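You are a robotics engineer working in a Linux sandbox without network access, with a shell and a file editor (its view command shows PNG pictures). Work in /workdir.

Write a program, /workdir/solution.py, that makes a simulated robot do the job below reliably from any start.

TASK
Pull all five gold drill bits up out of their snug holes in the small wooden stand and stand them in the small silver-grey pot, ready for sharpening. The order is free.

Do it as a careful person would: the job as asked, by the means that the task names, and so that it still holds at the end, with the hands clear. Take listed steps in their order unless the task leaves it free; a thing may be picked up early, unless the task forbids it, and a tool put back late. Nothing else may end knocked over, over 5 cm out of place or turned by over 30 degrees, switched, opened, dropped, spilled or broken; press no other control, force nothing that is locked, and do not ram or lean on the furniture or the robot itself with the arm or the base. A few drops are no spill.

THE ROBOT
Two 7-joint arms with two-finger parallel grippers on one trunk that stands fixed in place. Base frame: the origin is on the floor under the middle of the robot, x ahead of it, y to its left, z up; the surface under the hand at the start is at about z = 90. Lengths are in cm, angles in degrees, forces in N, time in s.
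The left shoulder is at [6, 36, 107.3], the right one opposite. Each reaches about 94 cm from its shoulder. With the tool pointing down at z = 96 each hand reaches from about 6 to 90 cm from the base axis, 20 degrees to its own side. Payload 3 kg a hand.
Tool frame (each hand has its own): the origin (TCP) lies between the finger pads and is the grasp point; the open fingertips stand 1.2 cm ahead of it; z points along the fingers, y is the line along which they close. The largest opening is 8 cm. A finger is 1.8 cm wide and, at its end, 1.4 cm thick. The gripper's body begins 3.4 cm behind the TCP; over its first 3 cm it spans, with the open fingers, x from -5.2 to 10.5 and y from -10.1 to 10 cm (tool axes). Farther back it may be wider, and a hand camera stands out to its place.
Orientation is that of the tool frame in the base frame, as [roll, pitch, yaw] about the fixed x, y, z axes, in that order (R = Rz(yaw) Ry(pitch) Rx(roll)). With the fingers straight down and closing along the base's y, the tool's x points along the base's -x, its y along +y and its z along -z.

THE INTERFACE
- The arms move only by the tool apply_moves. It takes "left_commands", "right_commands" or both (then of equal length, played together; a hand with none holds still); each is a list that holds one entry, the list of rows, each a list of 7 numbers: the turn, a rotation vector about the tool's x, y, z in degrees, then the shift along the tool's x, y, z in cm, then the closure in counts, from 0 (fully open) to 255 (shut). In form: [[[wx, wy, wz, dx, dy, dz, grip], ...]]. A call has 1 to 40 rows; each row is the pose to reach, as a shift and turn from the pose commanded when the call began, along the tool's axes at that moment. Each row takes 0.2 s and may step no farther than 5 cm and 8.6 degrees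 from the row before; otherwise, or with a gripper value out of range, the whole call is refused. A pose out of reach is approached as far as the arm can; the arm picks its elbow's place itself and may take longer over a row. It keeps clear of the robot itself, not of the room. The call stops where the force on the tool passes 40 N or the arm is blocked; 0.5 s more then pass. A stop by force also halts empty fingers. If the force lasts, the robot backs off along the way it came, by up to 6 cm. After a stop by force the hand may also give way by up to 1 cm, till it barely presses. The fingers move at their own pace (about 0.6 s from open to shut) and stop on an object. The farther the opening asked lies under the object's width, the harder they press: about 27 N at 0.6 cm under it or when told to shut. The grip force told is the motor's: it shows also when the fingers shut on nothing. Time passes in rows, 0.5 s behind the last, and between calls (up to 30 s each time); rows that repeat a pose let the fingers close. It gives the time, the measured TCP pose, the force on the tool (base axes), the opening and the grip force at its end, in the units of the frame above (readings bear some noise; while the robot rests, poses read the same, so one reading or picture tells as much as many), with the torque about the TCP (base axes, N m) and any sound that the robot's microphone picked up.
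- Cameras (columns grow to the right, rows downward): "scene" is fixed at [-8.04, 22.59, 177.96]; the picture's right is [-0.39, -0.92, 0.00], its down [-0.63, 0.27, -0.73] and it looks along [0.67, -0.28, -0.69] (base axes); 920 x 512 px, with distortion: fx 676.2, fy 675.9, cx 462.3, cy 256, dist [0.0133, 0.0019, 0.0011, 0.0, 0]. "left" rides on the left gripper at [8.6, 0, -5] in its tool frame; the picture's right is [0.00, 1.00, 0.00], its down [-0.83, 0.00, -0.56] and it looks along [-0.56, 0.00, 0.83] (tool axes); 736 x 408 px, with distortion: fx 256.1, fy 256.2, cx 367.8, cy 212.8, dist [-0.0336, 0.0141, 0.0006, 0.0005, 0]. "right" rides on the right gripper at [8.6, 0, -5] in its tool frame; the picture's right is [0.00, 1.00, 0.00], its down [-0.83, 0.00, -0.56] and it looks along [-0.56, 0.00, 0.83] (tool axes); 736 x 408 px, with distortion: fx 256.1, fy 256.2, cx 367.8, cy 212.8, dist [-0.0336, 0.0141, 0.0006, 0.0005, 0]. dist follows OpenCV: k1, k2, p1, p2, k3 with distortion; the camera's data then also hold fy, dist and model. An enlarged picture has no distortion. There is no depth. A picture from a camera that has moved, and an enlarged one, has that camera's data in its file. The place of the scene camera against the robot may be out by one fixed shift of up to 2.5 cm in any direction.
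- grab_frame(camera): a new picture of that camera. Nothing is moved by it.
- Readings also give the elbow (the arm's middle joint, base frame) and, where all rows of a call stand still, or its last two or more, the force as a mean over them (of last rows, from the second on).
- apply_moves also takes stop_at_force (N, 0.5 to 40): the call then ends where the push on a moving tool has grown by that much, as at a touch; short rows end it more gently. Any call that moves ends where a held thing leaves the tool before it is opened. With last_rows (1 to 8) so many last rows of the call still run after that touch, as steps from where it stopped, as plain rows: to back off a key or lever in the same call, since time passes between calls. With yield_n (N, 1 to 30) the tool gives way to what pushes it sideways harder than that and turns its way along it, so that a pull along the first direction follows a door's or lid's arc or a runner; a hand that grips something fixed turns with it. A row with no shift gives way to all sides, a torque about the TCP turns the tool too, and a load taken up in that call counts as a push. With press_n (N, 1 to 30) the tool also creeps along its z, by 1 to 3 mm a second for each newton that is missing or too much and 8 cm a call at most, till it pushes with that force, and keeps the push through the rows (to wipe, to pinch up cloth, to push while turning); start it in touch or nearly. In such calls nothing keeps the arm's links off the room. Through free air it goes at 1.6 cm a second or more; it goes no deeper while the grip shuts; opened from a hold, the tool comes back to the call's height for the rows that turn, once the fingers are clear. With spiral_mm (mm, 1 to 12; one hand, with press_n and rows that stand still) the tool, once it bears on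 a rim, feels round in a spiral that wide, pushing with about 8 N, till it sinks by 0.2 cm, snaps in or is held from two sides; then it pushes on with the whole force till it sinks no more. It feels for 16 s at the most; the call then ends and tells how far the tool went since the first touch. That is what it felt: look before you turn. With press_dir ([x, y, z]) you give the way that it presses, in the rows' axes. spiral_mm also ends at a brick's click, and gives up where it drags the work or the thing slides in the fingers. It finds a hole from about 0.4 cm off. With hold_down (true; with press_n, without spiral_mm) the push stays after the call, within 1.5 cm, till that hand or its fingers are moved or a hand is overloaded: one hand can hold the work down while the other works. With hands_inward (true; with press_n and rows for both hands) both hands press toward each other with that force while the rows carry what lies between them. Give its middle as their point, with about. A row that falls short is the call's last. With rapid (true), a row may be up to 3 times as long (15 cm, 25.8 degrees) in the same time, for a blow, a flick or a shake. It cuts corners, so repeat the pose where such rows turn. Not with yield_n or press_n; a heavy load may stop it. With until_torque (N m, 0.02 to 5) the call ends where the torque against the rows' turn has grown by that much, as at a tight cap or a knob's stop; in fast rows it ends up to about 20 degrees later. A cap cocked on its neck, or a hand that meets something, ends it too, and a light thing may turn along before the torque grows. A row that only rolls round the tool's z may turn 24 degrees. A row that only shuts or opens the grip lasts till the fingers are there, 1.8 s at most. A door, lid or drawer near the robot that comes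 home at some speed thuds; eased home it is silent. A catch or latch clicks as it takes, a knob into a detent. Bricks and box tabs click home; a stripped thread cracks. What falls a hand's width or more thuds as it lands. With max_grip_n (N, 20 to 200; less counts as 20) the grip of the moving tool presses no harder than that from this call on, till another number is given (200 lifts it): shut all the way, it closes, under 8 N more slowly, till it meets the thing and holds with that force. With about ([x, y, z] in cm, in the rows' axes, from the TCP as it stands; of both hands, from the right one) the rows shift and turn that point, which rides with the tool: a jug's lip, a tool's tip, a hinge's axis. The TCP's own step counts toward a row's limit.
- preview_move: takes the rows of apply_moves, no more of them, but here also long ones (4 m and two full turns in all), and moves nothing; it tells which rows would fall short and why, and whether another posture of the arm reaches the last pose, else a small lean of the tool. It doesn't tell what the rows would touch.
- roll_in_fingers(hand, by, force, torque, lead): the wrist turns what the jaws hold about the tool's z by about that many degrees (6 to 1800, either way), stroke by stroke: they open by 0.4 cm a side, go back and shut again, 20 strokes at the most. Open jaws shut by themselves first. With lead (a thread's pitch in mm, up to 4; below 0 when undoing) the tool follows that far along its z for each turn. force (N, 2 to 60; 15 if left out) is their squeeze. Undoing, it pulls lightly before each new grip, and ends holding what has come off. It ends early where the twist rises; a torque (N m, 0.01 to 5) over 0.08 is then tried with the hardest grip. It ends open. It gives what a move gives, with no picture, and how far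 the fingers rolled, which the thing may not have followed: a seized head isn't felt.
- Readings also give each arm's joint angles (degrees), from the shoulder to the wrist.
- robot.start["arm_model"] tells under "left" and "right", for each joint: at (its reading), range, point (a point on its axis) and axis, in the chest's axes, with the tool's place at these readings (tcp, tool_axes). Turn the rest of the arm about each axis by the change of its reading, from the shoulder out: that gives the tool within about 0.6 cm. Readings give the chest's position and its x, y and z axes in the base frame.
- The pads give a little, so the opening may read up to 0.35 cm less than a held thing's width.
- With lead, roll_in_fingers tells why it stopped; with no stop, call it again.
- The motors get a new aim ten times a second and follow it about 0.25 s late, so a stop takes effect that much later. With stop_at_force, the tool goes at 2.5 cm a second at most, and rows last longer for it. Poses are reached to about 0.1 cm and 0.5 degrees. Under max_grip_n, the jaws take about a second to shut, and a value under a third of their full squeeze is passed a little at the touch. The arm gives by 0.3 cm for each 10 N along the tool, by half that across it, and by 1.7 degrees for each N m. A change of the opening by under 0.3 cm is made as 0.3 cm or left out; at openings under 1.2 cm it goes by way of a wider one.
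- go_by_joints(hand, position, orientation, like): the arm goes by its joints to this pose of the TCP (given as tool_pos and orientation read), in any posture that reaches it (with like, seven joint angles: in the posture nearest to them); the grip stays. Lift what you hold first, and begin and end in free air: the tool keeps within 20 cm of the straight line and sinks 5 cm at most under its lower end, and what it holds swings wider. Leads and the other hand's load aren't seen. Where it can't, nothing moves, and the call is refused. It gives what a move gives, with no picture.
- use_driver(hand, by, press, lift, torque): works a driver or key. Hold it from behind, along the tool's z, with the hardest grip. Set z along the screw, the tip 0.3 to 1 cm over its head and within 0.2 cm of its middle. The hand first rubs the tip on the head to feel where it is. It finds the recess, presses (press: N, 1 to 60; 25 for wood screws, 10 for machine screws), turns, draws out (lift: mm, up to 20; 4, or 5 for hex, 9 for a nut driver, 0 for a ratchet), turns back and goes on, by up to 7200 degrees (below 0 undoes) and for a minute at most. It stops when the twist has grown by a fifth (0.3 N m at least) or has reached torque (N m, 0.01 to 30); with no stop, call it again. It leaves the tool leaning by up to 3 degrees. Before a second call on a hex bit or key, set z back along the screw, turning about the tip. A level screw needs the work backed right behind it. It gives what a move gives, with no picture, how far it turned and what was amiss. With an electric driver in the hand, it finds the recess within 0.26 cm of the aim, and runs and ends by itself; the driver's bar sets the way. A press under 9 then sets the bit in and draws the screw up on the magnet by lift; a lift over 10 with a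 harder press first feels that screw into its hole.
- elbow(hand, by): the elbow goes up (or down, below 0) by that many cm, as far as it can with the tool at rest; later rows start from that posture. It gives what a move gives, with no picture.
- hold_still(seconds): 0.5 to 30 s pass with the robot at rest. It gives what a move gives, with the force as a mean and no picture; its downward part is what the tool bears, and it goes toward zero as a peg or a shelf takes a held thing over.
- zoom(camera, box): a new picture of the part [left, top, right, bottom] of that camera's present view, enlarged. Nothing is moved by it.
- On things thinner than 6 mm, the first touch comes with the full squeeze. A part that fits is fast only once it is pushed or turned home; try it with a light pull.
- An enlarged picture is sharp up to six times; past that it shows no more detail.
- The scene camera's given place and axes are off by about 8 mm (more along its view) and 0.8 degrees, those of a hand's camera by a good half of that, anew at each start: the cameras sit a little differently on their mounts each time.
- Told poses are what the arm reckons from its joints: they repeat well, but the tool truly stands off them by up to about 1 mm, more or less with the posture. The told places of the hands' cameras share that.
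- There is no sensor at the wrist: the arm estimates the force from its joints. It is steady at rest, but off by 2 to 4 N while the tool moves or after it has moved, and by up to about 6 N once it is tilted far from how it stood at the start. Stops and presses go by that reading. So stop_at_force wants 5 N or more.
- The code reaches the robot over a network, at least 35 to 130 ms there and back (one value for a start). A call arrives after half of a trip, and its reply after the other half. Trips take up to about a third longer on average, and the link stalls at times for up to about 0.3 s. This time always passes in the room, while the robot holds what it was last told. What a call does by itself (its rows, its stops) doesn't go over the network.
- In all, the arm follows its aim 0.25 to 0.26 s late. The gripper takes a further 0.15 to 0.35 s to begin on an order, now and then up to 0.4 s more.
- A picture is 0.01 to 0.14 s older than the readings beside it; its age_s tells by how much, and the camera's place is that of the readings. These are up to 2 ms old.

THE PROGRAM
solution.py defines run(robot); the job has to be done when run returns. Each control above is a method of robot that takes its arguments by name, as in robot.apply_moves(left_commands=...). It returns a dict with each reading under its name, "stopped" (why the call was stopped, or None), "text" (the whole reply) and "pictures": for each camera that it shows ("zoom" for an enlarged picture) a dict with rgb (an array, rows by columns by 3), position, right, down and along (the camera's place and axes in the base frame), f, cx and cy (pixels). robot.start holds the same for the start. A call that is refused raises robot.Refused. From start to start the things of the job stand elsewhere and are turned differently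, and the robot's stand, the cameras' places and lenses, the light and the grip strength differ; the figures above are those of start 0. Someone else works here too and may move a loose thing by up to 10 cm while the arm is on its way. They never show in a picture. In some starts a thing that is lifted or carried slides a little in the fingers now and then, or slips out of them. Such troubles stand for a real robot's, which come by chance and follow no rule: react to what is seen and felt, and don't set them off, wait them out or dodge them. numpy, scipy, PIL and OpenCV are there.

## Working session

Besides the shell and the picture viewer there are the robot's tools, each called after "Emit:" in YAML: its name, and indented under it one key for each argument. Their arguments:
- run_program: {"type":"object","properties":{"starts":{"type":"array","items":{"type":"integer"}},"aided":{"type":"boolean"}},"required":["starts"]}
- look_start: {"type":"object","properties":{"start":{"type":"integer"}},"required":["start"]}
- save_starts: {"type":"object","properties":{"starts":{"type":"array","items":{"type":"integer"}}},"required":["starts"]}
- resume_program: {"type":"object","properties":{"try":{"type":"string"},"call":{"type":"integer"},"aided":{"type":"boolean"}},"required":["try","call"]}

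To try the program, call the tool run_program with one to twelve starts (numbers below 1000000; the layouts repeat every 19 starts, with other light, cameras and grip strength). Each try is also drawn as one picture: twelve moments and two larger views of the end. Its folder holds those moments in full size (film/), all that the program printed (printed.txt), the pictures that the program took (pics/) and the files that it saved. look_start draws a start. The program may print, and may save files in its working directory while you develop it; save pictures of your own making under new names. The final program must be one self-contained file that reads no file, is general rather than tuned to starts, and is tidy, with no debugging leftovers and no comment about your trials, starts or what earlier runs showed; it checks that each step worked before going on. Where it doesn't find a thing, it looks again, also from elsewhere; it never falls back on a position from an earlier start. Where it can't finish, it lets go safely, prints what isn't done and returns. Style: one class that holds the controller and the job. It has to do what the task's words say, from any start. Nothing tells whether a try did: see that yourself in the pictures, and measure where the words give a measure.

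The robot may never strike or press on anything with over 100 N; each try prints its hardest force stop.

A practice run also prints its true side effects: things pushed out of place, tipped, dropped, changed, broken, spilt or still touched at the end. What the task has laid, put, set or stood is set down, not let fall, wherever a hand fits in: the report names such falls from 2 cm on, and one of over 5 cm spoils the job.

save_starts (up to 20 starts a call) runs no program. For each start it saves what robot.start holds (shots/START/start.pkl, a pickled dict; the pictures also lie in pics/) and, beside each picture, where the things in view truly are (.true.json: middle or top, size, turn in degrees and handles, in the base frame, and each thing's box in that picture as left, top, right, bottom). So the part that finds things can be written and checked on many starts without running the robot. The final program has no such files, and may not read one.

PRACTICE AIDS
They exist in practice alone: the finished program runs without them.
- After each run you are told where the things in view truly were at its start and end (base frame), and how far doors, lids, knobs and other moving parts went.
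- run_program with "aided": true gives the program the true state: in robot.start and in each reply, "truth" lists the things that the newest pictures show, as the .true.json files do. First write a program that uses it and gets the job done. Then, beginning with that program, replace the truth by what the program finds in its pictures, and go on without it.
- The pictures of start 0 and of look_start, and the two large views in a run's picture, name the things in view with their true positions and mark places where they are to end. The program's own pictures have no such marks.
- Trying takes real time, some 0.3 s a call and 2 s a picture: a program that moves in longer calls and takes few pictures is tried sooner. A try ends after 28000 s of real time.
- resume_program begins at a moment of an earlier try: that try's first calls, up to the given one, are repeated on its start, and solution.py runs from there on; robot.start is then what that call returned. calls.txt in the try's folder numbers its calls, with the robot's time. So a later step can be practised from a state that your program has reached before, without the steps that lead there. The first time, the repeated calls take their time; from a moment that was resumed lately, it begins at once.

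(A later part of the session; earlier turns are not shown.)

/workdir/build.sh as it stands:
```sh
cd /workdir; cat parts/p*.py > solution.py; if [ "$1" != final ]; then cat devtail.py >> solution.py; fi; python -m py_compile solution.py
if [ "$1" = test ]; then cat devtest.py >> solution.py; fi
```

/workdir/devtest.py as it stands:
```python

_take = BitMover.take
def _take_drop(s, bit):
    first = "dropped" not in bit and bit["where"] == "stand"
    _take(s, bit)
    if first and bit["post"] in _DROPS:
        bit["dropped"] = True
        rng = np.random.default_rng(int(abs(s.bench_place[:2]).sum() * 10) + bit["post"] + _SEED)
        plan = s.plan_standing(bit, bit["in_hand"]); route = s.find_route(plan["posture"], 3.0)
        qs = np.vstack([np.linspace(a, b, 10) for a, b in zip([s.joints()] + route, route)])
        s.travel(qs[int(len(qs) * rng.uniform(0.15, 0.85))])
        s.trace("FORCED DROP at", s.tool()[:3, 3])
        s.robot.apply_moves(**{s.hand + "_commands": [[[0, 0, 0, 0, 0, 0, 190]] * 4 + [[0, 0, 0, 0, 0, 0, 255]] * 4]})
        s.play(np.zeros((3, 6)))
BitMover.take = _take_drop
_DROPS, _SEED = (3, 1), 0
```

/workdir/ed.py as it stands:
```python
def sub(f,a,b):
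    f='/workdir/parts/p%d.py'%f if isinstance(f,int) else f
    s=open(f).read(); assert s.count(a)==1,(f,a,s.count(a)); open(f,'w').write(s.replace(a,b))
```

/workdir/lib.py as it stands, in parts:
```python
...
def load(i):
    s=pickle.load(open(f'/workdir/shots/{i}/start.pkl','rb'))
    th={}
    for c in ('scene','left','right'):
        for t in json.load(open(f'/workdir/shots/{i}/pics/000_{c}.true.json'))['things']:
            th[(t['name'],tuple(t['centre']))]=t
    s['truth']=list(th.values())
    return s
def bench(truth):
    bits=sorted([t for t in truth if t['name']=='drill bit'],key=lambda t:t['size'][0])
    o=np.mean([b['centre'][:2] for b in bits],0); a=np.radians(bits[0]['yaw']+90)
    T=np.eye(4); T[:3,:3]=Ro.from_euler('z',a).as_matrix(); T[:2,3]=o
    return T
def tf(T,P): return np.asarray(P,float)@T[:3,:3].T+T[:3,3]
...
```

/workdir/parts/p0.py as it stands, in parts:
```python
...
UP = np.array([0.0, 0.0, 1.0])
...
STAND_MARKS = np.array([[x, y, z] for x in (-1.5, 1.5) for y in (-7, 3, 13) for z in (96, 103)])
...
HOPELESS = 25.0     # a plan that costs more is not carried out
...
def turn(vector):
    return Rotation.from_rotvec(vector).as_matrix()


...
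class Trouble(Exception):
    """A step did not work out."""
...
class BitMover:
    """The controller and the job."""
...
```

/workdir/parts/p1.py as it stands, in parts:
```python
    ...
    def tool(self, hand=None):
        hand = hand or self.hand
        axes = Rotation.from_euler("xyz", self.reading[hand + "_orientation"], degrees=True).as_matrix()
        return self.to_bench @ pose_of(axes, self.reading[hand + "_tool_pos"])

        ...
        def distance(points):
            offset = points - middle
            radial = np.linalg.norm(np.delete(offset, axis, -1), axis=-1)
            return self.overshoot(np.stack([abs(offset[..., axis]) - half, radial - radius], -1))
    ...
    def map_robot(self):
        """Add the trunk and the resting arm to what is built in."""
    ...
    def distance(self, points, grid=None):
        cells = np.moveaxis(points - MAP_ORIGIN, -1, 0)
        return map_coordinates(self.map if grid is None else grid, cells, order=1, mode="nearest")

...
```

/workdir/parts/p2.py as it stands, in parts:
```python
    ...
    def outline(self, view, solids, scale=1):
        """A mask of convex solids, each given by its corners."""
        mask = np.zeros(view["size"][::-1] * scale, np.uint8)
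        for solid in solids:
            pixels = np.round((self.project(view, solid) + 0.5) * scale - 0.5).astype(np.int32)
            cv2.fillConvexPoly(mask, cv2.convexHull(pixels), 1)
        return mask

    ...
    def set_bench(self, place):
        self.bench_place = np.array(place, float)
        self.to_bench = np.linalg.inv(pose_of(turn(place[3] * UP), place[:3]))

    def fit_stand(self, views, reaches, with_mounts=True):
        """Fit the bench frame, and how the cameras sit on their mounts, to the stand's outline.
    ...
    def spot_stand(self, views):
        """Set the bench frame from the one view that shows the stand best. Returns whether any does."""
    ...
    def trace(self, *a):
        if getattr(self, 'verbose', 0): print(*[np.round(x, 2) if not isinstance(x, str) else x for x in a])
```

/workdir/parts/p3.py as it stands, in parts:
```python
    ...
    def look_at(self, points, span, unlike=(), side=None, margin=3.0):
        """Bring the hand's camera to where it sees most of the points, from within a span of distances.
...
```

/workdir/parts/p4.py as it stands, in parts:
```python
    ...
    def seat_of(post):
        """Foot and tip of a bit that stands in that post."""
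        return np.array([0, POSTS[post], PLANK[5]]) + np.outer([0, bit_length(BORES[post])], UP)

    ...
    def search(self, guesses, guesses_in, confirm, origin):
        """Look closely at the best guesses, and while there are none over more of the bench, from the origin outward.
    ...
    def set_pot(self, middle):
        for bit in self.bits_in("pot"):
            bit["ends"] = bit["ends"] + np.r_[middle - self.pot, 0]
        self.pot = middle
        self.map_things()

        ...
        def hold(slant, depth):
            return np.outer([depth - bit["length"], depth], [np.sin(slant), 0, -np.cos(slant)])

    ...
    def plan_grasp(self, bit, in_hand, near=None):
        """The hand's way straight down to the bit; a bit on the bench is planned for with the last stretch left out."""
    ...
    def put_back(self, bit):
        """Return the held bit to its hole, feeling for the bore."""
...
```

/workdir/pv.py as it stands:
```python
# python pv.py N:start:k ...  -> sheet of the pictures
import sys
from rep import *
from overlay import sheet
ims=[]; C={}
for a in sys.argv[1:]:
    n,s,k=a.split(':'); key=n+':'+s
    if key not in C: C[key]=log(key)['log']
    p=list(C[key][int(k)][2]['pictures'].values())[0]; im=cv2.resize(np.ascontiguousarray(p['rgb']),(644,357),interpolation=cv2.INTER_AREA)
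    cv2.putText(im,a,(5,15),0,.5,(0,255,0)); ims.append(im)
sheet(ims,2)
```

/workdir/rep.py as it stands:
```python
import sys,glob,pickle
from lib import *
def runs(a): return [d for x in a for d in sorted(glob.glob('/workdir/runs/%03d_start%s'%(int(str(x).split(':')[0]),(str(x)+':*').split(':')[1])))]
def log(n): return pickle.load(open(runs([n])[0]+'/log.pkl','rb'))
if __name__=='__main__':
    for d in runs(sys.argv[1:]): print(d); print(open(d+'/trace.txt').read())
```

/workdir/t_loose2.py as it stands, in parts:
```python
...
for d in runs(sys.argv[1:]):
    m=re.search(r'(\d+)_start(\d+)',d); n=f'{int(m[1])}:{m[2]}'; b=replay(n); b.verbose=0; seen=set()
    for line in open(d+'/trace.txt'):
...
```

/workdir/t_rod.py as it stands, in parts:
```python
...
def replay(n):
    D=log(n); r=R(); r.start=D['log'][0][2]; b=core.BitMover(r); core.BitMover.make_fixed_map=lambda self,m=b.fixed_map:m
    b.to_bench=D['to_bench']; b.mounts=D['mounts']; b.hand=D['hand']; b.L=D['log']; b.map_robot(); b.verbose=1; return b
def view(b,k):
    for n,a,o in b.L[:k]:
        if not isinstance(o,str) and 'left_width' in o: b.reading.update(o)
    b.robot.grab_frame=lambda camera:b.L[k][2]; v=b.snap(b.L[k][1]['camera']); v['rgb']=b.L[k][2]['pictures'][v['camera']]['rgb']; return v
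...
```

```bash
cd /workdir; cat > t_slip.py <<'E'
import sys
from rep import *
n=0
for d in runs(sys.argv[1:]):
    D=pickle.load(open(d+'/log.pkl','rb')); L=D['log']; h=D['hand']; shut=False; seq=[]
    for k,(name,a,o) in enumerate(L):
        if isinstance(o,str): continue
        if h+'_tool_pos' in o: tool=np.array(o[h+'_tool_pos']); R=Ro.from_euler('xyz',o[h+'_orientation'],degrees=True).as_matrix(); w=o[h+'_width']
        if name=='apply_moves' and h+'_commands' in a:
            g=a[h+'_commands'][0][-1][6]
            if g==255 and not shut: seq=[]; k0=k; sl=np.degrees(np.arccos(-R[2,2])); z0=tool[2]; hold=None; lost=None
            if g<255 and shut:
                n+=1; ws=[x for x in seq]
                if z0>99 and (lost or max(ws)-min(ws)>.045 or (hold is not None and hold[0]<0.55 )): print(d.split('/')[-1],k0,'slant %.0f'%sl,'w',ws[:6],'depth',hold,'LOST' if lost else '',lost or '')
            shut=g==255
        if shut and 'time' in o and name!='grab_frame':
            if not lost: seq.append(w)
            if not lost and (w<.2 or 'left the tool' in (o.get('stopped') or '')): lost=(k-k0,name[:5],round(tool[2]-z0,1))
        if shut and o.get('pictures') and hold is None and not lost:
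            for t in o.get('truth',[]):
                dd=min(t['size']); loc=R.T@(np.array(t['centre'])-tool)
                if t['name']=='drill bit' and np.linalg.norm(loc)<8.5 and abs(dd-seq[0]-.08)<.13 and abs(loc[1])<.6: hold=(round((5.5+8*dd)/2-np.linalg.norm(loc),1),dd)
print(n)
E
python t_slip.py 12 13 14 15 16 17 18 19 22
```

```text
Traceback (most recent call last):
  File "/workdir/t_slip.py", line 5, in <module>
    D=pickle.load(open(d+'/log.pkl','rb')); L=D['log']; h=D['hand']; shut=False; seq=[]
                  ~~~~^^^^^^^^^^^^^^^^^^^
FileNotFoundError: [Errno 2] No such file or directory: '/workdir/runs/012_start11/log.pkl'
```

```bash
cd /workdir; python pv.py 22:54:3 22:54:5 22:54:7 22:54:9 22:54:46 22:54:48; sed -i 's/^for d in runs(sys.argv\[1:\]):/import os\nfor d in runs(sys.argv[1:]):\n    if not os.path.exists(d+"\/log.pkl"): continue/' t_slip.py; python t_slip.py 13 14 15 16 17 18 19 22; grep -h " stand " runs/0{13,15,16,17,19,20,21,22}*/trace.txt | tr -s ' ' | awk -F'[' '{print $3 "[" $4}' | awk '{n=gsub(/\./,".")} n>=9' | grep -E "\[ ?([0-9]+\. ?){4}" | head -60 | cut -c1-90
```

```text
-0.21 -0.33 0.8 -0. 0.01 -0.01] [ 80. 104. 91. 77.]
-0.55 0.27 0.13 -0. 0.01 -0. ] [76. 80. 78. 70.]
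 0.46 -0.09 -0.01 -0. 0. 0.01] [ 93. 119. 94. 76.]
 0.32 0.18 -0.07 -0.01 0. -0.01] [ 76. 85. 113. 102.]
-0.17 -0.3 1.13 0. 0.01 0.01] [ 75. 101. 69. 66.]
-0.14 0.13 0.06 0. 0.01 0. ] [ 69. 107. 81. 70.]
-0.05 -0.23 -0.57 -0. -0. 0.01] [92. 66. 89. 54.]
-0.11 0.03 -0.6 0.01 -0.01 0. ] [ 95. 82. 108. 66.]
-0.05 -0.25 0.41 -0. 0. 0. ] [93. 83. 90. 65.]
-0.17 -0.21 0.93 -0. 0.01 0. ] [ 78. 82. 114. 58.]
 0.28 -0.11 0.05 0. 0.01 0.01] [78. 95. 85. 80.]
 0.26 0. -0.01 0. 0.01 0.01] [60. 73. 82. 75.]
 0.47 0.24 -0.08 -0.01 -0. -0. ] [ 84. 115. 119. 83.]
-0.52 0.36 0.18 -0. 0.01 0. ] [ 87. 70. 101. 80.]
 0.34 -0.06 -0.02 0. 0.01 0.01] [74. 90. 62. 94.]
 0.14 0.22 -0.22 -0.01 0.01 -0.01] [78. 93. 87. 70.]
-0.51 0.18 -0.96 -0. 0.01 0. ] [ 81. 75. 113. 75.]
-0.11 -0.29 0.42 -0. 0. 0.01] [83. 79. 86. 60.]
 0.33 -0.08 -0.03 -0. 0.01 0. ] [ 78. 85. 74. 114.]
 0.33 -0.42 0.78 -0. 0.01 -0.01] [ 90. 96. 100. 62.]
-0.14 -0.38 -0.75 -0.01 -0. -0. ] [ 77. 85. 135. 72.]
-0.1 0.09 -0.69 0. 0.01 -0.01] [ 80. 118. 66. 71.]
 0.08 0.05 -0.46 0.01 -0. 0.01] [ 69. 107. 69. 79.]
-0.42 0.35 0.32 0. 0.01 0.02] [ 88. 101. 113. 80.]
 0.16 -0.02 -0.11 0.01 -0.01 -0. ] [ 88. 101. 86. 75.]
 0.07 -0.2 -0.95 -0. 0. 0. ] [ 89. 73. 137. 62.]
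 0.07 -0.09 -0.45 0.01 0. 0. ] [ 79. 114. 68. 92.]
 0.35 0.5 -0.45 0. 0.01 0.01] [86. 70. 93. 63.]
 0.15 -0.2 -0.13 0.01 -0.01 0. ] [83. 96. 83. 67.]
-0.05 -0.19 -1.04 -0. 0.01 -0. ] [93. 74. 95. 68.]
 0.58 -0.51 -0.97 -0.01 -0.01 0.01] [ 66. 113. 130. 79.]
-0.29 -0.34 0.32 -0.01 0.01 -0. ] [79. 84. 53. 78.]
-0.33 0.31 -0.25 -0.01 -0. 0. ] [82. 88. 82. 79.]
 0.26 -0.4 0. 0.01 0. -0.01] [ 74. 117. 84. 82.]
 0.01 0. -0.05 0.01 0.01 -0. ] [78. 63. 68. 83.]
 0.42 0.32 0.14 -0.01 0. 0.01] [ 82. 105. 69. 120.]
-0.15 -0.28 0.18 0. 0. -0. ] [77. 83. 84. 72.]
 0. 0.19 -2.97 0.02 -0.02 0.07] [36. 36. 7. 61.]
 0.27 -0.06 -2.75 0.02 -0.02 0.09] [43. 44. 5. 60. 41.]
 0.24 0.94 -0.72 0.01 0.01 0.01] [84. 93. 65. 60.]
0.03 0.54 0.47 0.01 0.01 0. ] [ 83. 113. 137. 78.]
-0.31 -0.03 0.12 0. 0. 0. ] [ 93. 79. 109. 80.]Traceback (most recent call last):
  File "/workdir/t_slip.py", line 23, in <module>
    dd=min(t['size']); loc=R.T@(np.array(t['centre'])-tool)
           ~^^^^^^^^
KeyError: 'size'
grep: runs/015*/trace.txt: No such file or directory
```

View /tmp/a.png

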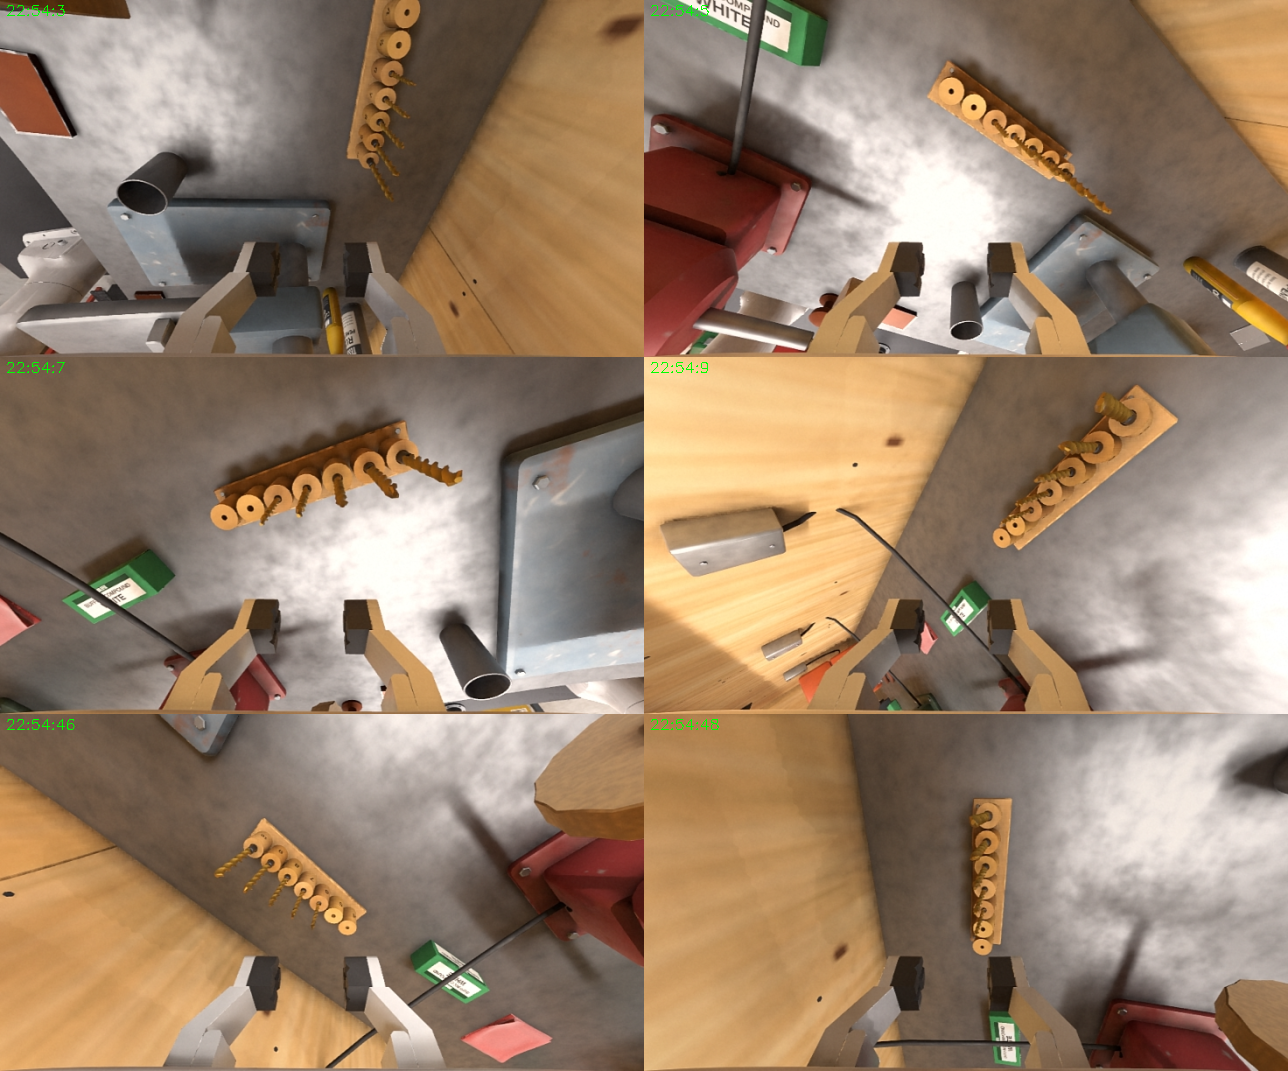

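```bash
cd /workdir; cat > /tmp/e.py <<'E'
import sys; sys.path.insert(0,'/workdir')
from ed import sub
sub(4,'''        for _ in range(6):
            self.map_robot()
            views.append(self.look_at(STAND_MARKS, (17, 27), views))
            agreeing = self.fit_stand(views, (14, 9, 6, 4, 3))
            self.trace("stand", self.bench_place, self.mounts[self.hand], agreeing)
            if sum(count >= 30 for count in agreeing) >= 4:
''','''        for _ in range(7):
            self.map_robot()
            views.append(self.look_at(STAND_MARKS, (17, 27), views))
            agreeing = self.refit_stand(views)
            self.trace("stand", self.bench_place, self.mounts[self.hand], agreeing)
            if sum(count >= 45 for count in agreeing) >= 4 and (abs(self.mounts[self.hand]) < 4 * MOUNT_SLACK).all():
''')
sub(2,'''    def stand_guesses(self, view):
''','''    def refit_stand(self, views):
        """Fit the stand from its present place and, since its posts look alike, from places up and down the row."""
        place, fits = self.bench_place, []
        for shift in (0, -1.5, 1.5, -3, 3):
            self.set_bench(place + shift * np.r_[turn(place[3] * UP)[:, 1], 0])
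            self.mount = np.zeros(6)
            fits.append((self.fit_stand(views, (14, 9, 6, 4, 3)), self.bench_place, self.mounts[self.hand]))
            if min(fits[-1][0]) >= 55:
                break
        agreeing, place, self.mounts[self.hand] = max(fits, key=lambda fit: sum(fit[0]))
        self.set_bench(place)
        return agreeing

    def stand_guesses(self, view):
'''.replace("self.mount =","self.mounts[self.hand] ="))
sub(2,'''        """Fit the bench frame, and how the cameras sit on their mounts, to the stand's outline.

        Returns how many edge points agree in each view.
        """
        cameras = sorted({view["camera"] for view in views}) if with_mounts else []
        slack = np.ravel([[2.0] * 3 + [0.015] * 3 if name == "scene" else [0.5] * 3 + [0.01] * 3 for name in cameras])
''','''        """Fit the bench frame, and how the hand's camera sits on its mount, to the stand's outline.

        Returns how many edge points agree in each view.
        """
        cameras = [self.hand] * with_mount
        slack = np.tile(MOUNT_SLACK, len(cameras))
''')
sub(2,"reaches, with_mounts=True)","reaches, with_mount=True)")
sub(2,"with_mounts=False","with_mount=False")
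sub(0,'''# About how far each joint''','''# By about how much a hand's camera may sit off its given place and axes.
MOUNT_SLACK = np.array([0.5, 0.5, 0.5, 0.01, 0.01, 0.01])

# About how far each joint''')
E
python /tmp/e.py; sh build.sh
cat > t_refit.py <<'E'
from t_rod import *
from rep import runs
import re
for d in runs(sys.argv[1:]):
    m=re.search(r'(\d+)_start(\d+)',d); n=f'{int(m[1])}:{m[2]}'; b=replay(n); b.verbose=0; T=bench(load(int(m[2])%19)['truth'])
    ks=[int(l.split()[0]) for l in open(d+'/trace.txt') if l.split()[2:3]==['stand']][:4]; k0=max(k for k in range(ks[0]) if b.L[k][0]=='grab_frame')
    b.mounts={k:np.zeros(6) for k in b.mounts}; V=[view(b,k0)]; b.spot_stand(V); out=[]
    def err(): return np.r_[tf(np.linalg.inv(T),b.bench_place[:3])[:2],(np.degrees(b.bench_place[3]-np.arctan2(T[1,0],T[0,0]))+180)%360-180].round(2)
    out.append(err()); t=time.time()
    for k in ks[:3]: V.append(view(b,k)); a=b.refit_stand(V)
    print(n,out[0],err(),a,b.mounts[b.hand].round(2),'%.1f'%(time.time()-t))
E
python t_refit.py 22; sed -i "s/for t in o.get('truth',\[\]):/for t in [t for t in o.get('truth',[]) if 'size' in t]:/" t_slip.py;  python t_slip.py 13 14 15 16 17 18 19 22
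```

```text
22:39 [-0.47 -0.49  1.24] [-0.03 -0.06 -0.16] [67, 109, 136, 79] [ 0.59 -0.51 -0.98 -0.01 -0.01  0.01] 0.6
22:40 [0.35 0.03 0.48] [0.14 0.07 0.34] [79, 84, 53, 76] [-0.3  -0.34  0.31 -0.01  0.01 -0.  ] 1.4
22:42 [-0.12 -0.61 -0.  ] [ 0.04 -0.06 -0.21] [82, 88, 82, 79] [-0.33  0.31 -0.25 -0.01 -0.    0.  ] 0.6
22:50 [ 0.17  0.67 -0.1 ] [0.18 0.03 0.41] [74, 117, 84, 83] [ 0.26 -0.4   0.01  0.01  0.   -0.01] 0.5
22:51 [-0.47 -0.1  -0.14] [0.06 0.1  0.05] [77, 67, 67, 84] [ 0.01 -0.   -0.05  0.01  0.01 -0.  ] 0.5
22:52 [-0.91  0.12  0.49] [ 0.   -0.   -0.04] [82, 104, 68, 110] [ 0.41  0.31  0.13 -0.01  0.    0.01] 0.5
22:53 [ 0.12 -0.15 -0.37] [-0.03  0.11 -0.07] [74, 84, 84, 72] [-0.14 -0.27  0.19  0.    0.   -0.  ] 0.6
22:54 [-0.52  0.27  0.9 ] [0.09 0.06 0.31] [57, 112, 69, 72] [ 0.28  0.75 -0.84 -0.    0.   -0.01] 2.3
22:55 [ 0.47 -0.19 -0.14] [-0.02  0.   -0.21] [86, 112, 136, 78] [0.04 0.54 0.47 0.01 0.01 0.  ] 0.5
22:56 [-0.29  0.16  0.31] [-0.06 -0.05 -0.04] [91, 78, 113, 81] [-0.28 -0.03  0.13  0.    0.    0.  ] 0.5
013_start12 35 slant 65 w [0.56, 0.56, 0.56, 0.56, 0.56, 0.56] depth (np.float64(0.4), 0.7) LOST (38, 'go_by', np.float64(18.3))
013_start13 28 slant 45 w [0.51, 0.0] depth None LOST (1, 'apply', np.float64(4.9))
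013_start15 46 slant 0 w [0.7, 0.0] depth None LOST (1, 'apply', np.float64(3.5))
013_start15 166 slant 0 w [0.9, 0.72, 0.72, 0.72, 0.72, 0.72] depth (np.float64(-1.0), 0.9) LOST (59, 'go_by', np.float64(16.4))
013_start17 16 slant 0 w [0.6, 0.6, 0.6, 0.6, 0.6, 0.6] depth (np.float64(0.5), 0.6)  
013_start8 55 slant 0 w [0.82, 0.66, 0.66, 0.66, 0.66, 0.66] depth (np.float64(-0.7), 0.8) LOST (130, 'go_by', np.float64(11.0))
016_start12 36 slant 45 w [0.64, 0.52, 0.52, 0.52, 0.52, 0.52] depth (np.float64(-1.1), 0.7)  
017_start13 24 slant 65 w [0.48, 0.48, 0.48, 0.48, 0.48, 0.48] depth (np.float64(0.5), 0.6)  
017_start14 90 slant 45 w [0.87, 0.87, 0.87, 0.87, 0.87, 0.87] depth None  
017_start15 23 slant 0 w [0.49, 0.49, 0.49, 0.49, 0.49, 0.49] depth (np.float64(0.5), 0.6)  
017_start8 18 slant 0 w [0.51, 0.51, 0.51, 0.51, 0.51, 0.51] depth (np.float64(0.5), 0.6)  
019_start31 19 slant 45 w [0.53, 0.46, 0.46, 0.46, 0.46, 0.46] depth (np.float64(0.4), 0.6)  
019_start31 82 slant 25 w [0.89, 0.86, 0.86, 0.86, 0.86, 0.86] depth (np.float64(1.0), 0.9)  
019_start35 21 slant 0 w [0.6, 0.6, 0.6, 0.6, 0.6, 0.6] depth (np.float64(0.5), 0.6)  
019_start35 60 slant 0 w [0.81, 0.0] depth None LOST (1, 'apply', np.float64(7.3))
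022_start39 22 slant 0 w [0.5, 0.5, 0.5, 0.5, 0.5, 0.5] depth (np.float64(0.5), 0.6)  
022_start42 18 slant 0 w [0.61, 0.61, 0.0] depth None LOST (2, 'go_by', np.float64(9.9))
022_start42 84 slant 0 w [0.68, 0.0] depth None LOST (1, 'apply', np.float64(5.7))
022_start51 95 slant 25 w [0.82, 0.71, 0.0] depth None LOST (2, 'go_by', np.float64(14.4))
022_start53 22 slant 0 w [0.51, 0.51, 0.51, 0.51, 0.51, 0.51] depth (np.float64(0.4), 0.6)  
022_start54 64 slant 0 w [0.51, 0.51, 0.51, 0.51, 0.51, 0.51] depth (np.float64(0.5), 0.6)  
140
```

```bash
cd /workdir; cat > /tmp/e.py <<'E'
import sys; sys.path.insert(0,'/workdir')
from ed import sub
sub(4,'''        """Free the hand of a bit so that it can be taken anew: in its hole, or if held too near its foot, on the bench."""
        if np.linalg.norm(bit["in_hand"][0]) > 6:
            self.put_back(bit)
''','''        """Free the hand of a bit so that it can be taken anew: in its hole if the hold allows, else on the bench."""
        plan = self.plan_grasp(dict(bit, ends=self.seat_of(bit["post"]) + 4.2 * UP), bit["in_hand"])
        if plan["cost"] < HOPELESS and np.linalg.norm(bit["in_hand"][0]) > 7:
            self.put_back(bit, plan)
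''')
sub(4,'''    def put_back(self, bit):
        """Return the held bit to its hole, feeling for the bore."""
        plan = self.plan_grasp(dict(bit, ends=self.seat_of(bit["post"]) + 4.2 * UP), bit["in_hand"])
        if plan["cost"] > HOPELESS:
            raise Trouble("the hand finds no room to put a bit back")
''','''    def put_back(self, bit, plan):
        """Return the held bit to its hole, feeling for the bore."""
''')
sub(4,'''        ways += [(cost, 0, bit["length"] - rest) for cost, rest in ((4, 6.3), (10, 3.5), (10, 1.2))]
''','''        ways += [(8, 0, bit["length"] - rest) for rest in (5.8, 3.5, 1.2)]
''')
E
python /tmp/e.py; sh build.sh
```

```text
(no output)
```

Emit:
run_program:
  starts: [51,54,70,89,69,71]
  aided: true

```text
start 51: the program ran to its end; ended at 347 s after 159 calls; force stops 0; side effects: none; picture: runs/023_start51/film.png
truly, at the start (base frame, cm): drill bit middle [75.6, 58.7, 97.5], turned -45.0 degrees; brush pot middle [42.3, 43.8, 94.3], turned -82.0 degrees; drill bit middle [73.5, 60.8, 97.1], turned -45.0 degrees; drill bit middle [71.4, 63.0, 96.7], turned -45.0 degrees; drill bit middle [69.3, 65.1, 96.3], turned -45.0 degrees; drill bit middle [67.1, 67.2, 95.9], turned -45.0 degrees; sisal buffing wheel middle [43.1, 48.8, 106.0], turned to 0.0 degrees (shut 0.0, open 360.0); chuck guard middle [68.8, 19.4, 127.3], turned to 0.0 degrees (shut 0.0, open 100.0); drill press chuck middle [70.7, 21.2, 125.9], turned to 0.0 degrees (shut 0.0, open 360.0); door knob middle [30.4, 37.5, 92.4], turned -45.0 degrees; plain steel plate middle [40.3, 30.4, 90.5], turned -48.0 degrees; drilled steel plate middle [75.7, -6.3, 90.5], turned -48.0 degrees
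truly, at the end (base frame, cm): drill bit middle [41.5, 43.0, 96.9], turned 62.0 degrees; brush pot middle [42.3, 43.8, 94.3], turned -82.0 degrees; drill bit middle [43.7, 43.0, 96.5], turned 114.0 degrees; drill bit middle [41.7, 42.4, 96.1], turned 144.0 degrees; drill bit middle [42.4, 42.1, 95.9], turned 88.0 degrees; drill bit middle [43.4, 42.5, 95.5], turned 133.0 degrees; sisal buffing wheel middle [43.1, 48.8, 106.0], turned to 0.0 degrees (shut 0.0, open 360.0); chuck guard middle [68.8, 19.4, 127.3], turned to 0.0 degrees (shut 0.0, open 100.0); drill press chuck middle [70.7, 21.2, 125.9], turned to 0.0 degrees (shut 0.0, open 360.0); plain steel plate middle [40.3, 30.4, 90.5], turned -48.0 degrees; door knob middle [30.4, 37.5, 92.4], turned -45.0 degrees
truly, parts that move: sisal buffing wheel turns from 0 (shut) to 360 (open) degrees: 0 at the start, 0 to 0 on the way, 0 at the end; chuck guard turns from 0 (shut) to 100 (open) degrees: 0 at the start, 0 to 0 on the way, 0 at the end; drill press chuck turns from 0 (shut) to 360 (open) degrees: 0 at the start, 0 to 0 on the way, 0 at the end; buffing machine switch turns from 0 (shut) to 50 (open) degrees: -0 at the start, -0 to -0 on the way, -0 at the end
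Trouble: a bit slipped out of the fingers
Done: all five bits stand in the pot.
t=347 cpu=90 calls=160

start 54: the program ran to its end; ended at 224 s after 119 calls; force stops 0; side effects: none; picture: runs/023_start54/film.png
truly, at the start (base frame, cm): drill bit middle [75.0, 8.0, 97.5], turned -90.0 degrees; brush pot middle [43.9, 3.1, 94.3], turned -145.0 degrees; drill bit middle [75.0, 11.0, 97.1], turned -90.0 degrees; drill bit middle [75.0, 14.0, 96.7], turned -90.0 degrees; drill bit middle [75.0, 17.0, 96.3], turned -90.0 degrees; drill bit middle [75.0, 20.0, 95.9], turned -90.0 degrees; tapper slider middle [42.0, -58.0, 115.6], slid to 0.04 (shut 0.0, open 4.1); tapper crank middle [43.0, -62.5, 120.0], turned to 0.0 degrees (shut 0.0, open 360.0); sisal buffing wheel middle [45.0, 24.0, 106.0], turned to 0.0 degrees (shut 0.0, open 360.0); drilled steel plate middle [29.0, -38.0, 90.5], turned -93.0 degrees; cotton buffing wheel middle [45.0, 66.0, 106.0], turned to 0.0 degrees (shut 0.0, open 360.0); compound box middle [70.0, 47.0, 92.0], turned -82.0 degrees; door knob middle [28.0, 25.0, 92.4], turned -90.0 degrees; chuck guard middle [42.4, -14.9, 127.3], turned to 0.0 degrees (shut 0.0, open 100.0); strip end middle [32.0, -83.0, 90.1], turned to 0.0 degrees (shut 0.0, open 130.0); drill press chuck middle [45.0, -15.0, 125.9], turned to 0.0 degrees (shut 0.0, open 360.0)
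truly, at the end (base frame, cm): drill bit middle [42.9, 1.8, 97.1], turned -128.0 degrees; brush pot middle [43.9, 3.1, 94.3], turned -145.0 degrees; drill bit middle [43.7, 4.6, 96.7], turned -96.0 degrees; drill bit middle [45.2, 2.0, 96.3], turned -79.0 degrees; drill bit middle [42.5, 3.3, 95.9], turned -109.0 degrees; drill bit middle [45.4, 3.8, 95.5], turned -112.0 degrees; tapper slider middle [42.0, -58.0, 115.6], slid to 0.04 (shut 0.0, open 4.1); tapper crank middle [43.0, -62.5, 120.0], turned to 0.0 degrees (shut 0.0, open 360.0); sisal buffing wheel middle [45.0, 24.0, 106.0], turned to 0.0 degrees (shut 0.0, open 360.0); drill press speed dial middle [50.0, -7.5, 143.0], turned to 0.0 degrees (shut 0.0, open 120.0); drill press chuck middle [45.0, -15.0, 125.9], turned to 0.0 degrees (shut 0.0, open 360.0); chuck guard middle [42.4, -14.9, 127.3], turned to 0.0 degrees (shut 0.0, open 100.0); drilled steel plate middle [29.0, -38.0, 90.5], turned -93.0 degrees; drill press switch middle [37.4, -15.0, 144.2], turned to -0.0 degrees (shut 0.0, open 50.0); plain steel plate middle [30.0, 13.0, 90.5], turned -93.0 degrees; strip end middle [32.0, -83.0, 90.1], turned to 0.0 degrees (shut 0.0, open 130.0)
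truly, parts that move: tapper slider slides from 0 (shut) to 41 (open) mm: 0.4 at the start, 0.4 to 0.4 on the way, 0.4 at the end; tapper crank turns from 0 (shut) to 360 (open) degrees: 0 at the start, 0 to 0 on the way, 0 at the end; sisal buffing wheel turns from 0 (shut) to 360 (open) degrees: 0 at the start, 0 to 0 on the way, 0 at the end; cotton buffing wheel turns from 0 (shut) to 360 (open) degrees: 0 at the start, 0 to 0 on the way, 0 at the end; chuck guard turns from 0 (shut) to 100 (open) degrees: 0 at the start, 0 to 0 on the way, 0 at the end; strip end turns from 0 (shut) to 130 (open) degrees: 0 at the start, 0 to 0 on the way, 0 at the end; drill press chuck turns from 0 (shut) to 360 (open) degrees: 0 at the start, 0 to 0 on the way, 0 at the end; drill press speed dial turns from 0 (shut) to 120 (open) degrees: 0 at the start, 0 to 0 on the way, 0 at the end
Done: all five bits stand in the pot.
t=224 cpu=33 calls=120

start 70: the program ran to its end; ended at 286 s after 139 calls; force stops 0; side effects: none; picture: runs/023_start70/film.png
truly, at the start (base frame, cm): drill bit middle [75.7, 58.7, 97.5], turned -45.0 degrees; brush pot middle [42.4, 43.8, 94.3], turned -82.0 degrees; drill bit middle [73.5, 60.8, 97.1], turned -45.0 degrees; drill bit middle [71.4, 62.9, 96.7], turned -45.0 degrees; drill bit middle [69.3, 65.1, 96.3], turned -45.0 degrees; drill bit middle [67.2, 67.2, 95.9], turned -45.0 degrees; chuck guard middle [68.8, 19.4, 127.3], turned to 0.0 degrees (shut 0.0, open 100.0); sisal buffing wheel middle [43.1, 48.8, 106.0], turned to 0.0 degrees (shut 0.0, open 360.0); drill press chuck middle [70.7, 21.2, 125.9], turned to 0.0 degrees (shut 0.0, open 360.0); drill press quill middle [70.7, 21.2, 136.0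], slid to -0.0 (shut -0.1, open 6.2); door knob middle [30.4, 37.5, 92.4], turned -45.0 degrees; drilled steel plate middle [75.7, -6.4, 90.5], turned -48.0 degrees; buffing machine switch middle [22.2, 57.5, 95.2], turned to -0.0 degrees (shut 0.0, open 50.0); plain steel plate middle [40.3, 30.4, 90.5], turned -48.0 degrees; tapper slider middle [99.0, -11.3, 115.6], slid to 0.04 (shut 0.0, open 4.1)
truly, at the end (base frame, cm): drill bit middle [43.3, 43.3, 96.9], turned 133.0 degrees; brush pot middle [42.4, 43.8, 94.3], turned -82.0 degrees; drill bit middle [43.0, 42.5, 96.5], turned 135.0 degrees; drill bit middle [42.1, 42.7, 95.9], turned 89.0 degrees; drill bit middle [44.0, 43.6, 95.9], turned 86.0 degrees; drill bit middle [43.6, 42.7, 95.4], turned 102.0 degrees; sisal buffing wheel middle [43.1, 48.8, 106.0], turned to 0.0 degrees (shut 0.0, open 360.0); drill press chuck middle [70.7, 21.2, 125.9], turned to 0.0 degrees (shut 0.0, open 360.0); plain steel plate middle [40.3, 30.4, 90.5], turned -48.0 degrees; drilled steel plate middle [75.7, -6.4, 90.5], turned -48.0 degrees; door knob middle [30.4, 37.5, 92.4], turned -45.0 degrees; tapper slider middle [99.0, -11.3, 115.6], slid to 0.04 (shut 0.0, open 4.1)
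truly, parts that move: chuck guard turns from 0 (shut) to 100 (open) degrees: 0 at the start, 0 to 0 on the way, 0 at the end; sisal buffing wheel turns from 0 (shut) to 360 (open) degrees: 0 at the start, 0 to 0 on the way, 0 at the end; drill press chuck turns from 0 (shut) to 360 (open) degrees: 0 at the start, 0 to 0 on the way, 0 at the end; drill press quill slides from -1 (shut) to 62 (open) mm: -0 at the start, -0 to -0 on the way, -0 at the end; buffing machine switch turns from 0 (shut) to 50 (open) degrees: -0 at the start, -0 to -0 on the way, -0 at the end; tapper slider slides from 0 (shut) to 41 (open) mm: 0.4 at the start, 0.4 to 0.4 on the way, 0.4 at the end
Done: all five bits stand in the pot.
t=286 cpu=69 calls=140

start 89: the program ran to its end; ended at 321 s after 155 calls; force stops 0; side effects: none; picture: runs/023_start89/film.png
truly, at the start (base frame, cm): drill bit middle [75.6, 58.7, 97.5], turned -45.0 degrees; brush pot middle [42.3, 43.8, 94.3], turned -82.0 degrees; drill bit middle [73.5, 60.8, 97.1], turned -45.0 degrees; drill bit middle [71.4, 63.0, 96.7], turned -45.0 degrees; drill bit middle [69.3, 65.1, 96.3], turned -45.0 degrees; drill bit middle [67.1, 67.2, 95.9], turned -45.0 degrees; sisal buffing wheel middle [43.1, 48.8, 106.0], turned to 0.0 degrees (shut 0.0, open 360.0); chuck guard middle [68.8, 19.4, 127.3], turned to 0.0 degrees (shut 0.0, open 100.0); drill press chuck middle [70.7, 21.2, 125.9], turned to 0.0 degrees (shut 0.0, open 360.0); buffing machine switch middle [22.2, 57.5, 95.2], turned to -0.0 degrees (shut 0.0, open 50.0); door knob middle [30.4, 37.5, 92.4], turned -45.0 degrees; plain steel plate middle [40.3, 30.4, 90.5], turned -48.0 degrees
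truly, at the end (base frame, cm): drill bit middle [43.9, 43.0, 97.0], turned -4.0 degrees; brush pot middle [42.3, 43.8, 94.3], turned -82.0 degrees; drill bit middle [43.0, 42.8, 96.4], turned 98.0 degrees; drill bit middle [41.0, 43.2, 96.0], turned 134.0 degrees; drill bit middle [42.0, 42.3, 95.8], turned 93.0 degrees; drill bit middle [41.6, 44.0, 95.1], turned 83.0 degrees; sisal buffing wheel middle [43.1, 48.8, 106.0], turned to 0.0 degrees (shut 0.0, open 360.0); chuck guard middle [68.8, 19.4, 127.3], turned to 0.0 degrees (shut 0.0, open 100.0); drill press chuck middle [70.7, 21.2, 125.9], turned to 0.0 degrees (shut 0.0, open 360.0); plain steel plate middle [40.3, 30.4, 90.5], turned -48.0 degrees; door knob middle [30.4, 37.5, 92.4], turned -45.0 degrees
truly, parts that move: sisal buffing wheel turns from 0 (shut) to 360 (open) degrees: 0 at the start, 0 to 0 on the way, 0 at the end; chuck guard turns from 0 (shut) to 100 (open) degrees: 0 at the start, 0 to 0 on the way, 0 at the end; drill press chuck turns from 0 (shut) to 360 (open) degrees: 0 at the start, 0 to 0 on the way, 0 at the end; buffing machine switch turns from 0 (shut) to 50 (open) degrees: -0 at the start, -0 to -0 on the way, -0 at the end
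Trouble: a bit slipped out of the fingers
Done: all five bits stand in the pot.
t=321 cpu=91 calls=156

start 69: the program ran to its end; ended at 284 s after 143 calls; force stops 0; side effects: none; picture: runs/023_start69/film.png
truly, at the start (base frame, cm): drill bit middle [-2.0, -105.0, 97.5], turned 180.0 degrees; brush pot middle [21.6, -80.5, 94.3], turned -165.0 degrees; drill bit middle [1.0, -105.0, 97.1], turned 180.0 degrees; drill bit middle [4.0, -105.0, 96.7], turned 180.0 degrees; drill bit middle [7.0, -105.0, 96.3], turned 180.0 degrees; drill bit middle [10.0, -105.0, 95.9], turned 180.0 degrees; sisal buffing wheel middle [14.0, -75.0, 106.0], turned to 0.0 degrees (shut 0.0, open 360.0); door knob middle [15.0, -58.0, 92.4], turned 180.0 degrees; plain steel plate middle [3.0, -60.0, 90.5], turned 176.0 degrees; buffing machine switch middle [35.0, -66.4, 95.2], turned to -0.0 degrees (shut 0.0, open 50.0)
truly, at the end (base frame, cm): drill bit middle [21.6, -81.3, 96.8], turned 98.0 degrees; brush pot middle [21.6, -80.5, 94.3], turned -165.0 degrees; drill bit middle [22.5, -81.4, 96.3], turned -87.0 degrees; drill bit middle [20.1, -80.5, 96.3], turned 94.0 degrees; drill bit middle [21.9, -81.8, 95.7], turned 106.0 degrees; drill bit middle [20.7, -81.9, 95.5], turned 94.0 degrees; sisal buffing wheel middle [14.0, -75.0, 106.0], turned to 0.0 degrees (shut 0.0, open 360.0); compound box middle [37.0, -100.0, 92.0], turned -172.0 degrees; buffing machine switch middle [35.0, -66.4, 95.2], turned to -0.0 degrees (shut 0.0, open 50.0); cotton buffing wheel middle [56.0, -75.0, 106.0], turned to 0.0 degrees (shut 0.0, open 360.0)
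truly, parts that move: sisal buffing wheel turns from 0 (shut) to 360 (open) degrees: 0 at the start, 0 to 0 on the way, 0 at the end; buffing machine switch turns from 0 (shut) to 50 (open) degrees: -0 at the start, -0 to -0 on the way, -0 at the end; cotton buffing wheel turns from 0 (shut) to 360 (open) degrees: 0 at the start, 0 to 0 on the way, 0 at the end; drill press chuck turns from 0 (shut) to 360 (open) degrees: 0 at the start, 0 to 0 on the way, 0 at the end; chuck guard turns from 0 (shut) to 100 (open) degrees: 0 at the start, 0 to 0 on the way, 0 at the end
Done: all five bits stand in the pot.
t=284 cpu=73 calls=144

start 71: the program ran to its end; ended at 282 s after 159 calls; force stops 0; side effects: none; picture: runs/023_start71/film.png
truly, at the start (base frame, cm): drill bit middle [75.0, -22.0, 97.5], turned -90.0 degrees; brush pot middle [50.8, 1.6, 94.3], turned -51.0 degrees; drill bit middle [75.0, -19.0, 97.1], turned -90.0 degrees; drill bit middle [75.0, -16.0, 96.7], turned -90.0 degrees; drill bit middle [75.0, -13.0, 96.3], turned -90.0 degrees; drill bit middle [75.0, -10.0, 95.9], turned -90.0 degrees; chuck guard middle [42.4, -44.9, 127.3], turned to 0.0 degrees (shut 0.0, open 100.0); drill press chuck middle [45.0, -45.0, 125.9], turned to 0.0 degrees (shut 0.0, open 360.0); sisal buffing wheel middle [45.0, -6.0, 106.0], turned to 0.0 degrees (shut 0.0, open 360.0); plain steel plate middle [30.0, -17.0, 90.5], turned -93.0 degrees; cotton buffing wheel middle [45.0, 36.0, 106.0], turned to 0.0 degrees (shut 0.0, open 360.0); buffing machine switch middle [36.4, 15.0, 95.2], turned to -0.0 degrees (shut 0.0, open 50.0); compound box middle [70.0, 17.0, 92.0], turned -82.0 degrees; door knob middle [28.0, -5.0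, 92.4], turned -90.0 degrees
truly, at the end (base frame, cm): drill bit middle [51.2, 1.1, 96.9], turned 114.0 degrees; brush pot middle [50.8, 1.6, 94.3], turned -51.0 degrees; drill bit middle [52.2, 0.5, 96.6], turned -178.0 degrees; drill bit middle [51.6, 2.7, 96.3], turned -178.0 degrees; drill bit middle [51.8, 1.3, 95.6], turned -79.0 degrees; drill bit middle [52.0, 2.0, 95.3], turned -86.0 degrees; sisal buffing wheel middle [45.0, -6.0, 106.0], turned to 0.0 degrees (shut 0.0, open 360.0); cotton buffing wheel middle [45.0, 36.0, 106.0], turned to 0.0 degrees (shut 0.0, open 360.0); wire wheel middle [45.0, 58.0, 106.0], turned to 0.0 degrees (shut 0.0, open 360.0); compound box middle [70.0, 17.0, 92.0], turned -82.0 degrees
truly, parts that move: chuck guard turns from 0 (shut) to 100 (open) degrees: 0 at the start, 0 to 0 on the way, 0 at the end; drill press chuck turns from 0 (shut) to 360 (open) degrees: 0 at the start, 0 to 0 on the way, 0 at the end; sisal buffing wheel turns from 0 (shut) to 360 (open) degrees: 0 at the start, 0 to 0 on the way, 0 at the end; cotton buffing wheel turns from 0 (shut) to 360 (open) degrees: 0 at the start, 0 to 0 on the way, 0 at the end; buffing machine switch turns from 0 (shut) to 50 (open) degrees: -0 at the start, -0 to -0 on the way, -0 at the end; wire wheel turns from 0 (shut) to 360 (open) degrees: 0 at the start, 0 to 0 on the way, 0 at the end
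Done: all five bits stand in the pot.
t=282 cpu=66 calls=160
```

```bash
cd /workdir; python sm.py 23:51 23:89 | grep -o "[0-9]*:SLIP[^ ]* [^ ]* [^ ]*"; cat >> devtest.py <<'E'
_take2 = BitMover.take
def _take_move(s, bit):
    _take2(s, bit)
    if bit["post"] in _MOVES and "moved" not in bit:
        bit["moved"] = True
        rng = np.random.default_rng(int(abs(s.bench_place[:2]).sum() * 10) + bit["post"] + _SEED)
        while True:
            a = rng.uniform(0, 6.28); p = s.pot + rng.uniform(1.5, 10) * np.array([np.cos(a), np.sin(a)])
            if s.distance(np.array([[*p, 97], [*p, 104.]]), s.room_map).min() > 4.5: break
        s.trace("FORCED MOVE", s.pot, p); s.set_pot(p)
BitMover.take = _take_move
_MOVES = (4, 1)
_DROPS, _SEED = (2,), 5
E
sh build.sh test
```

```text
69:SLIP@105.7 75:open 
66:SLIP@105.5 72:open 
```

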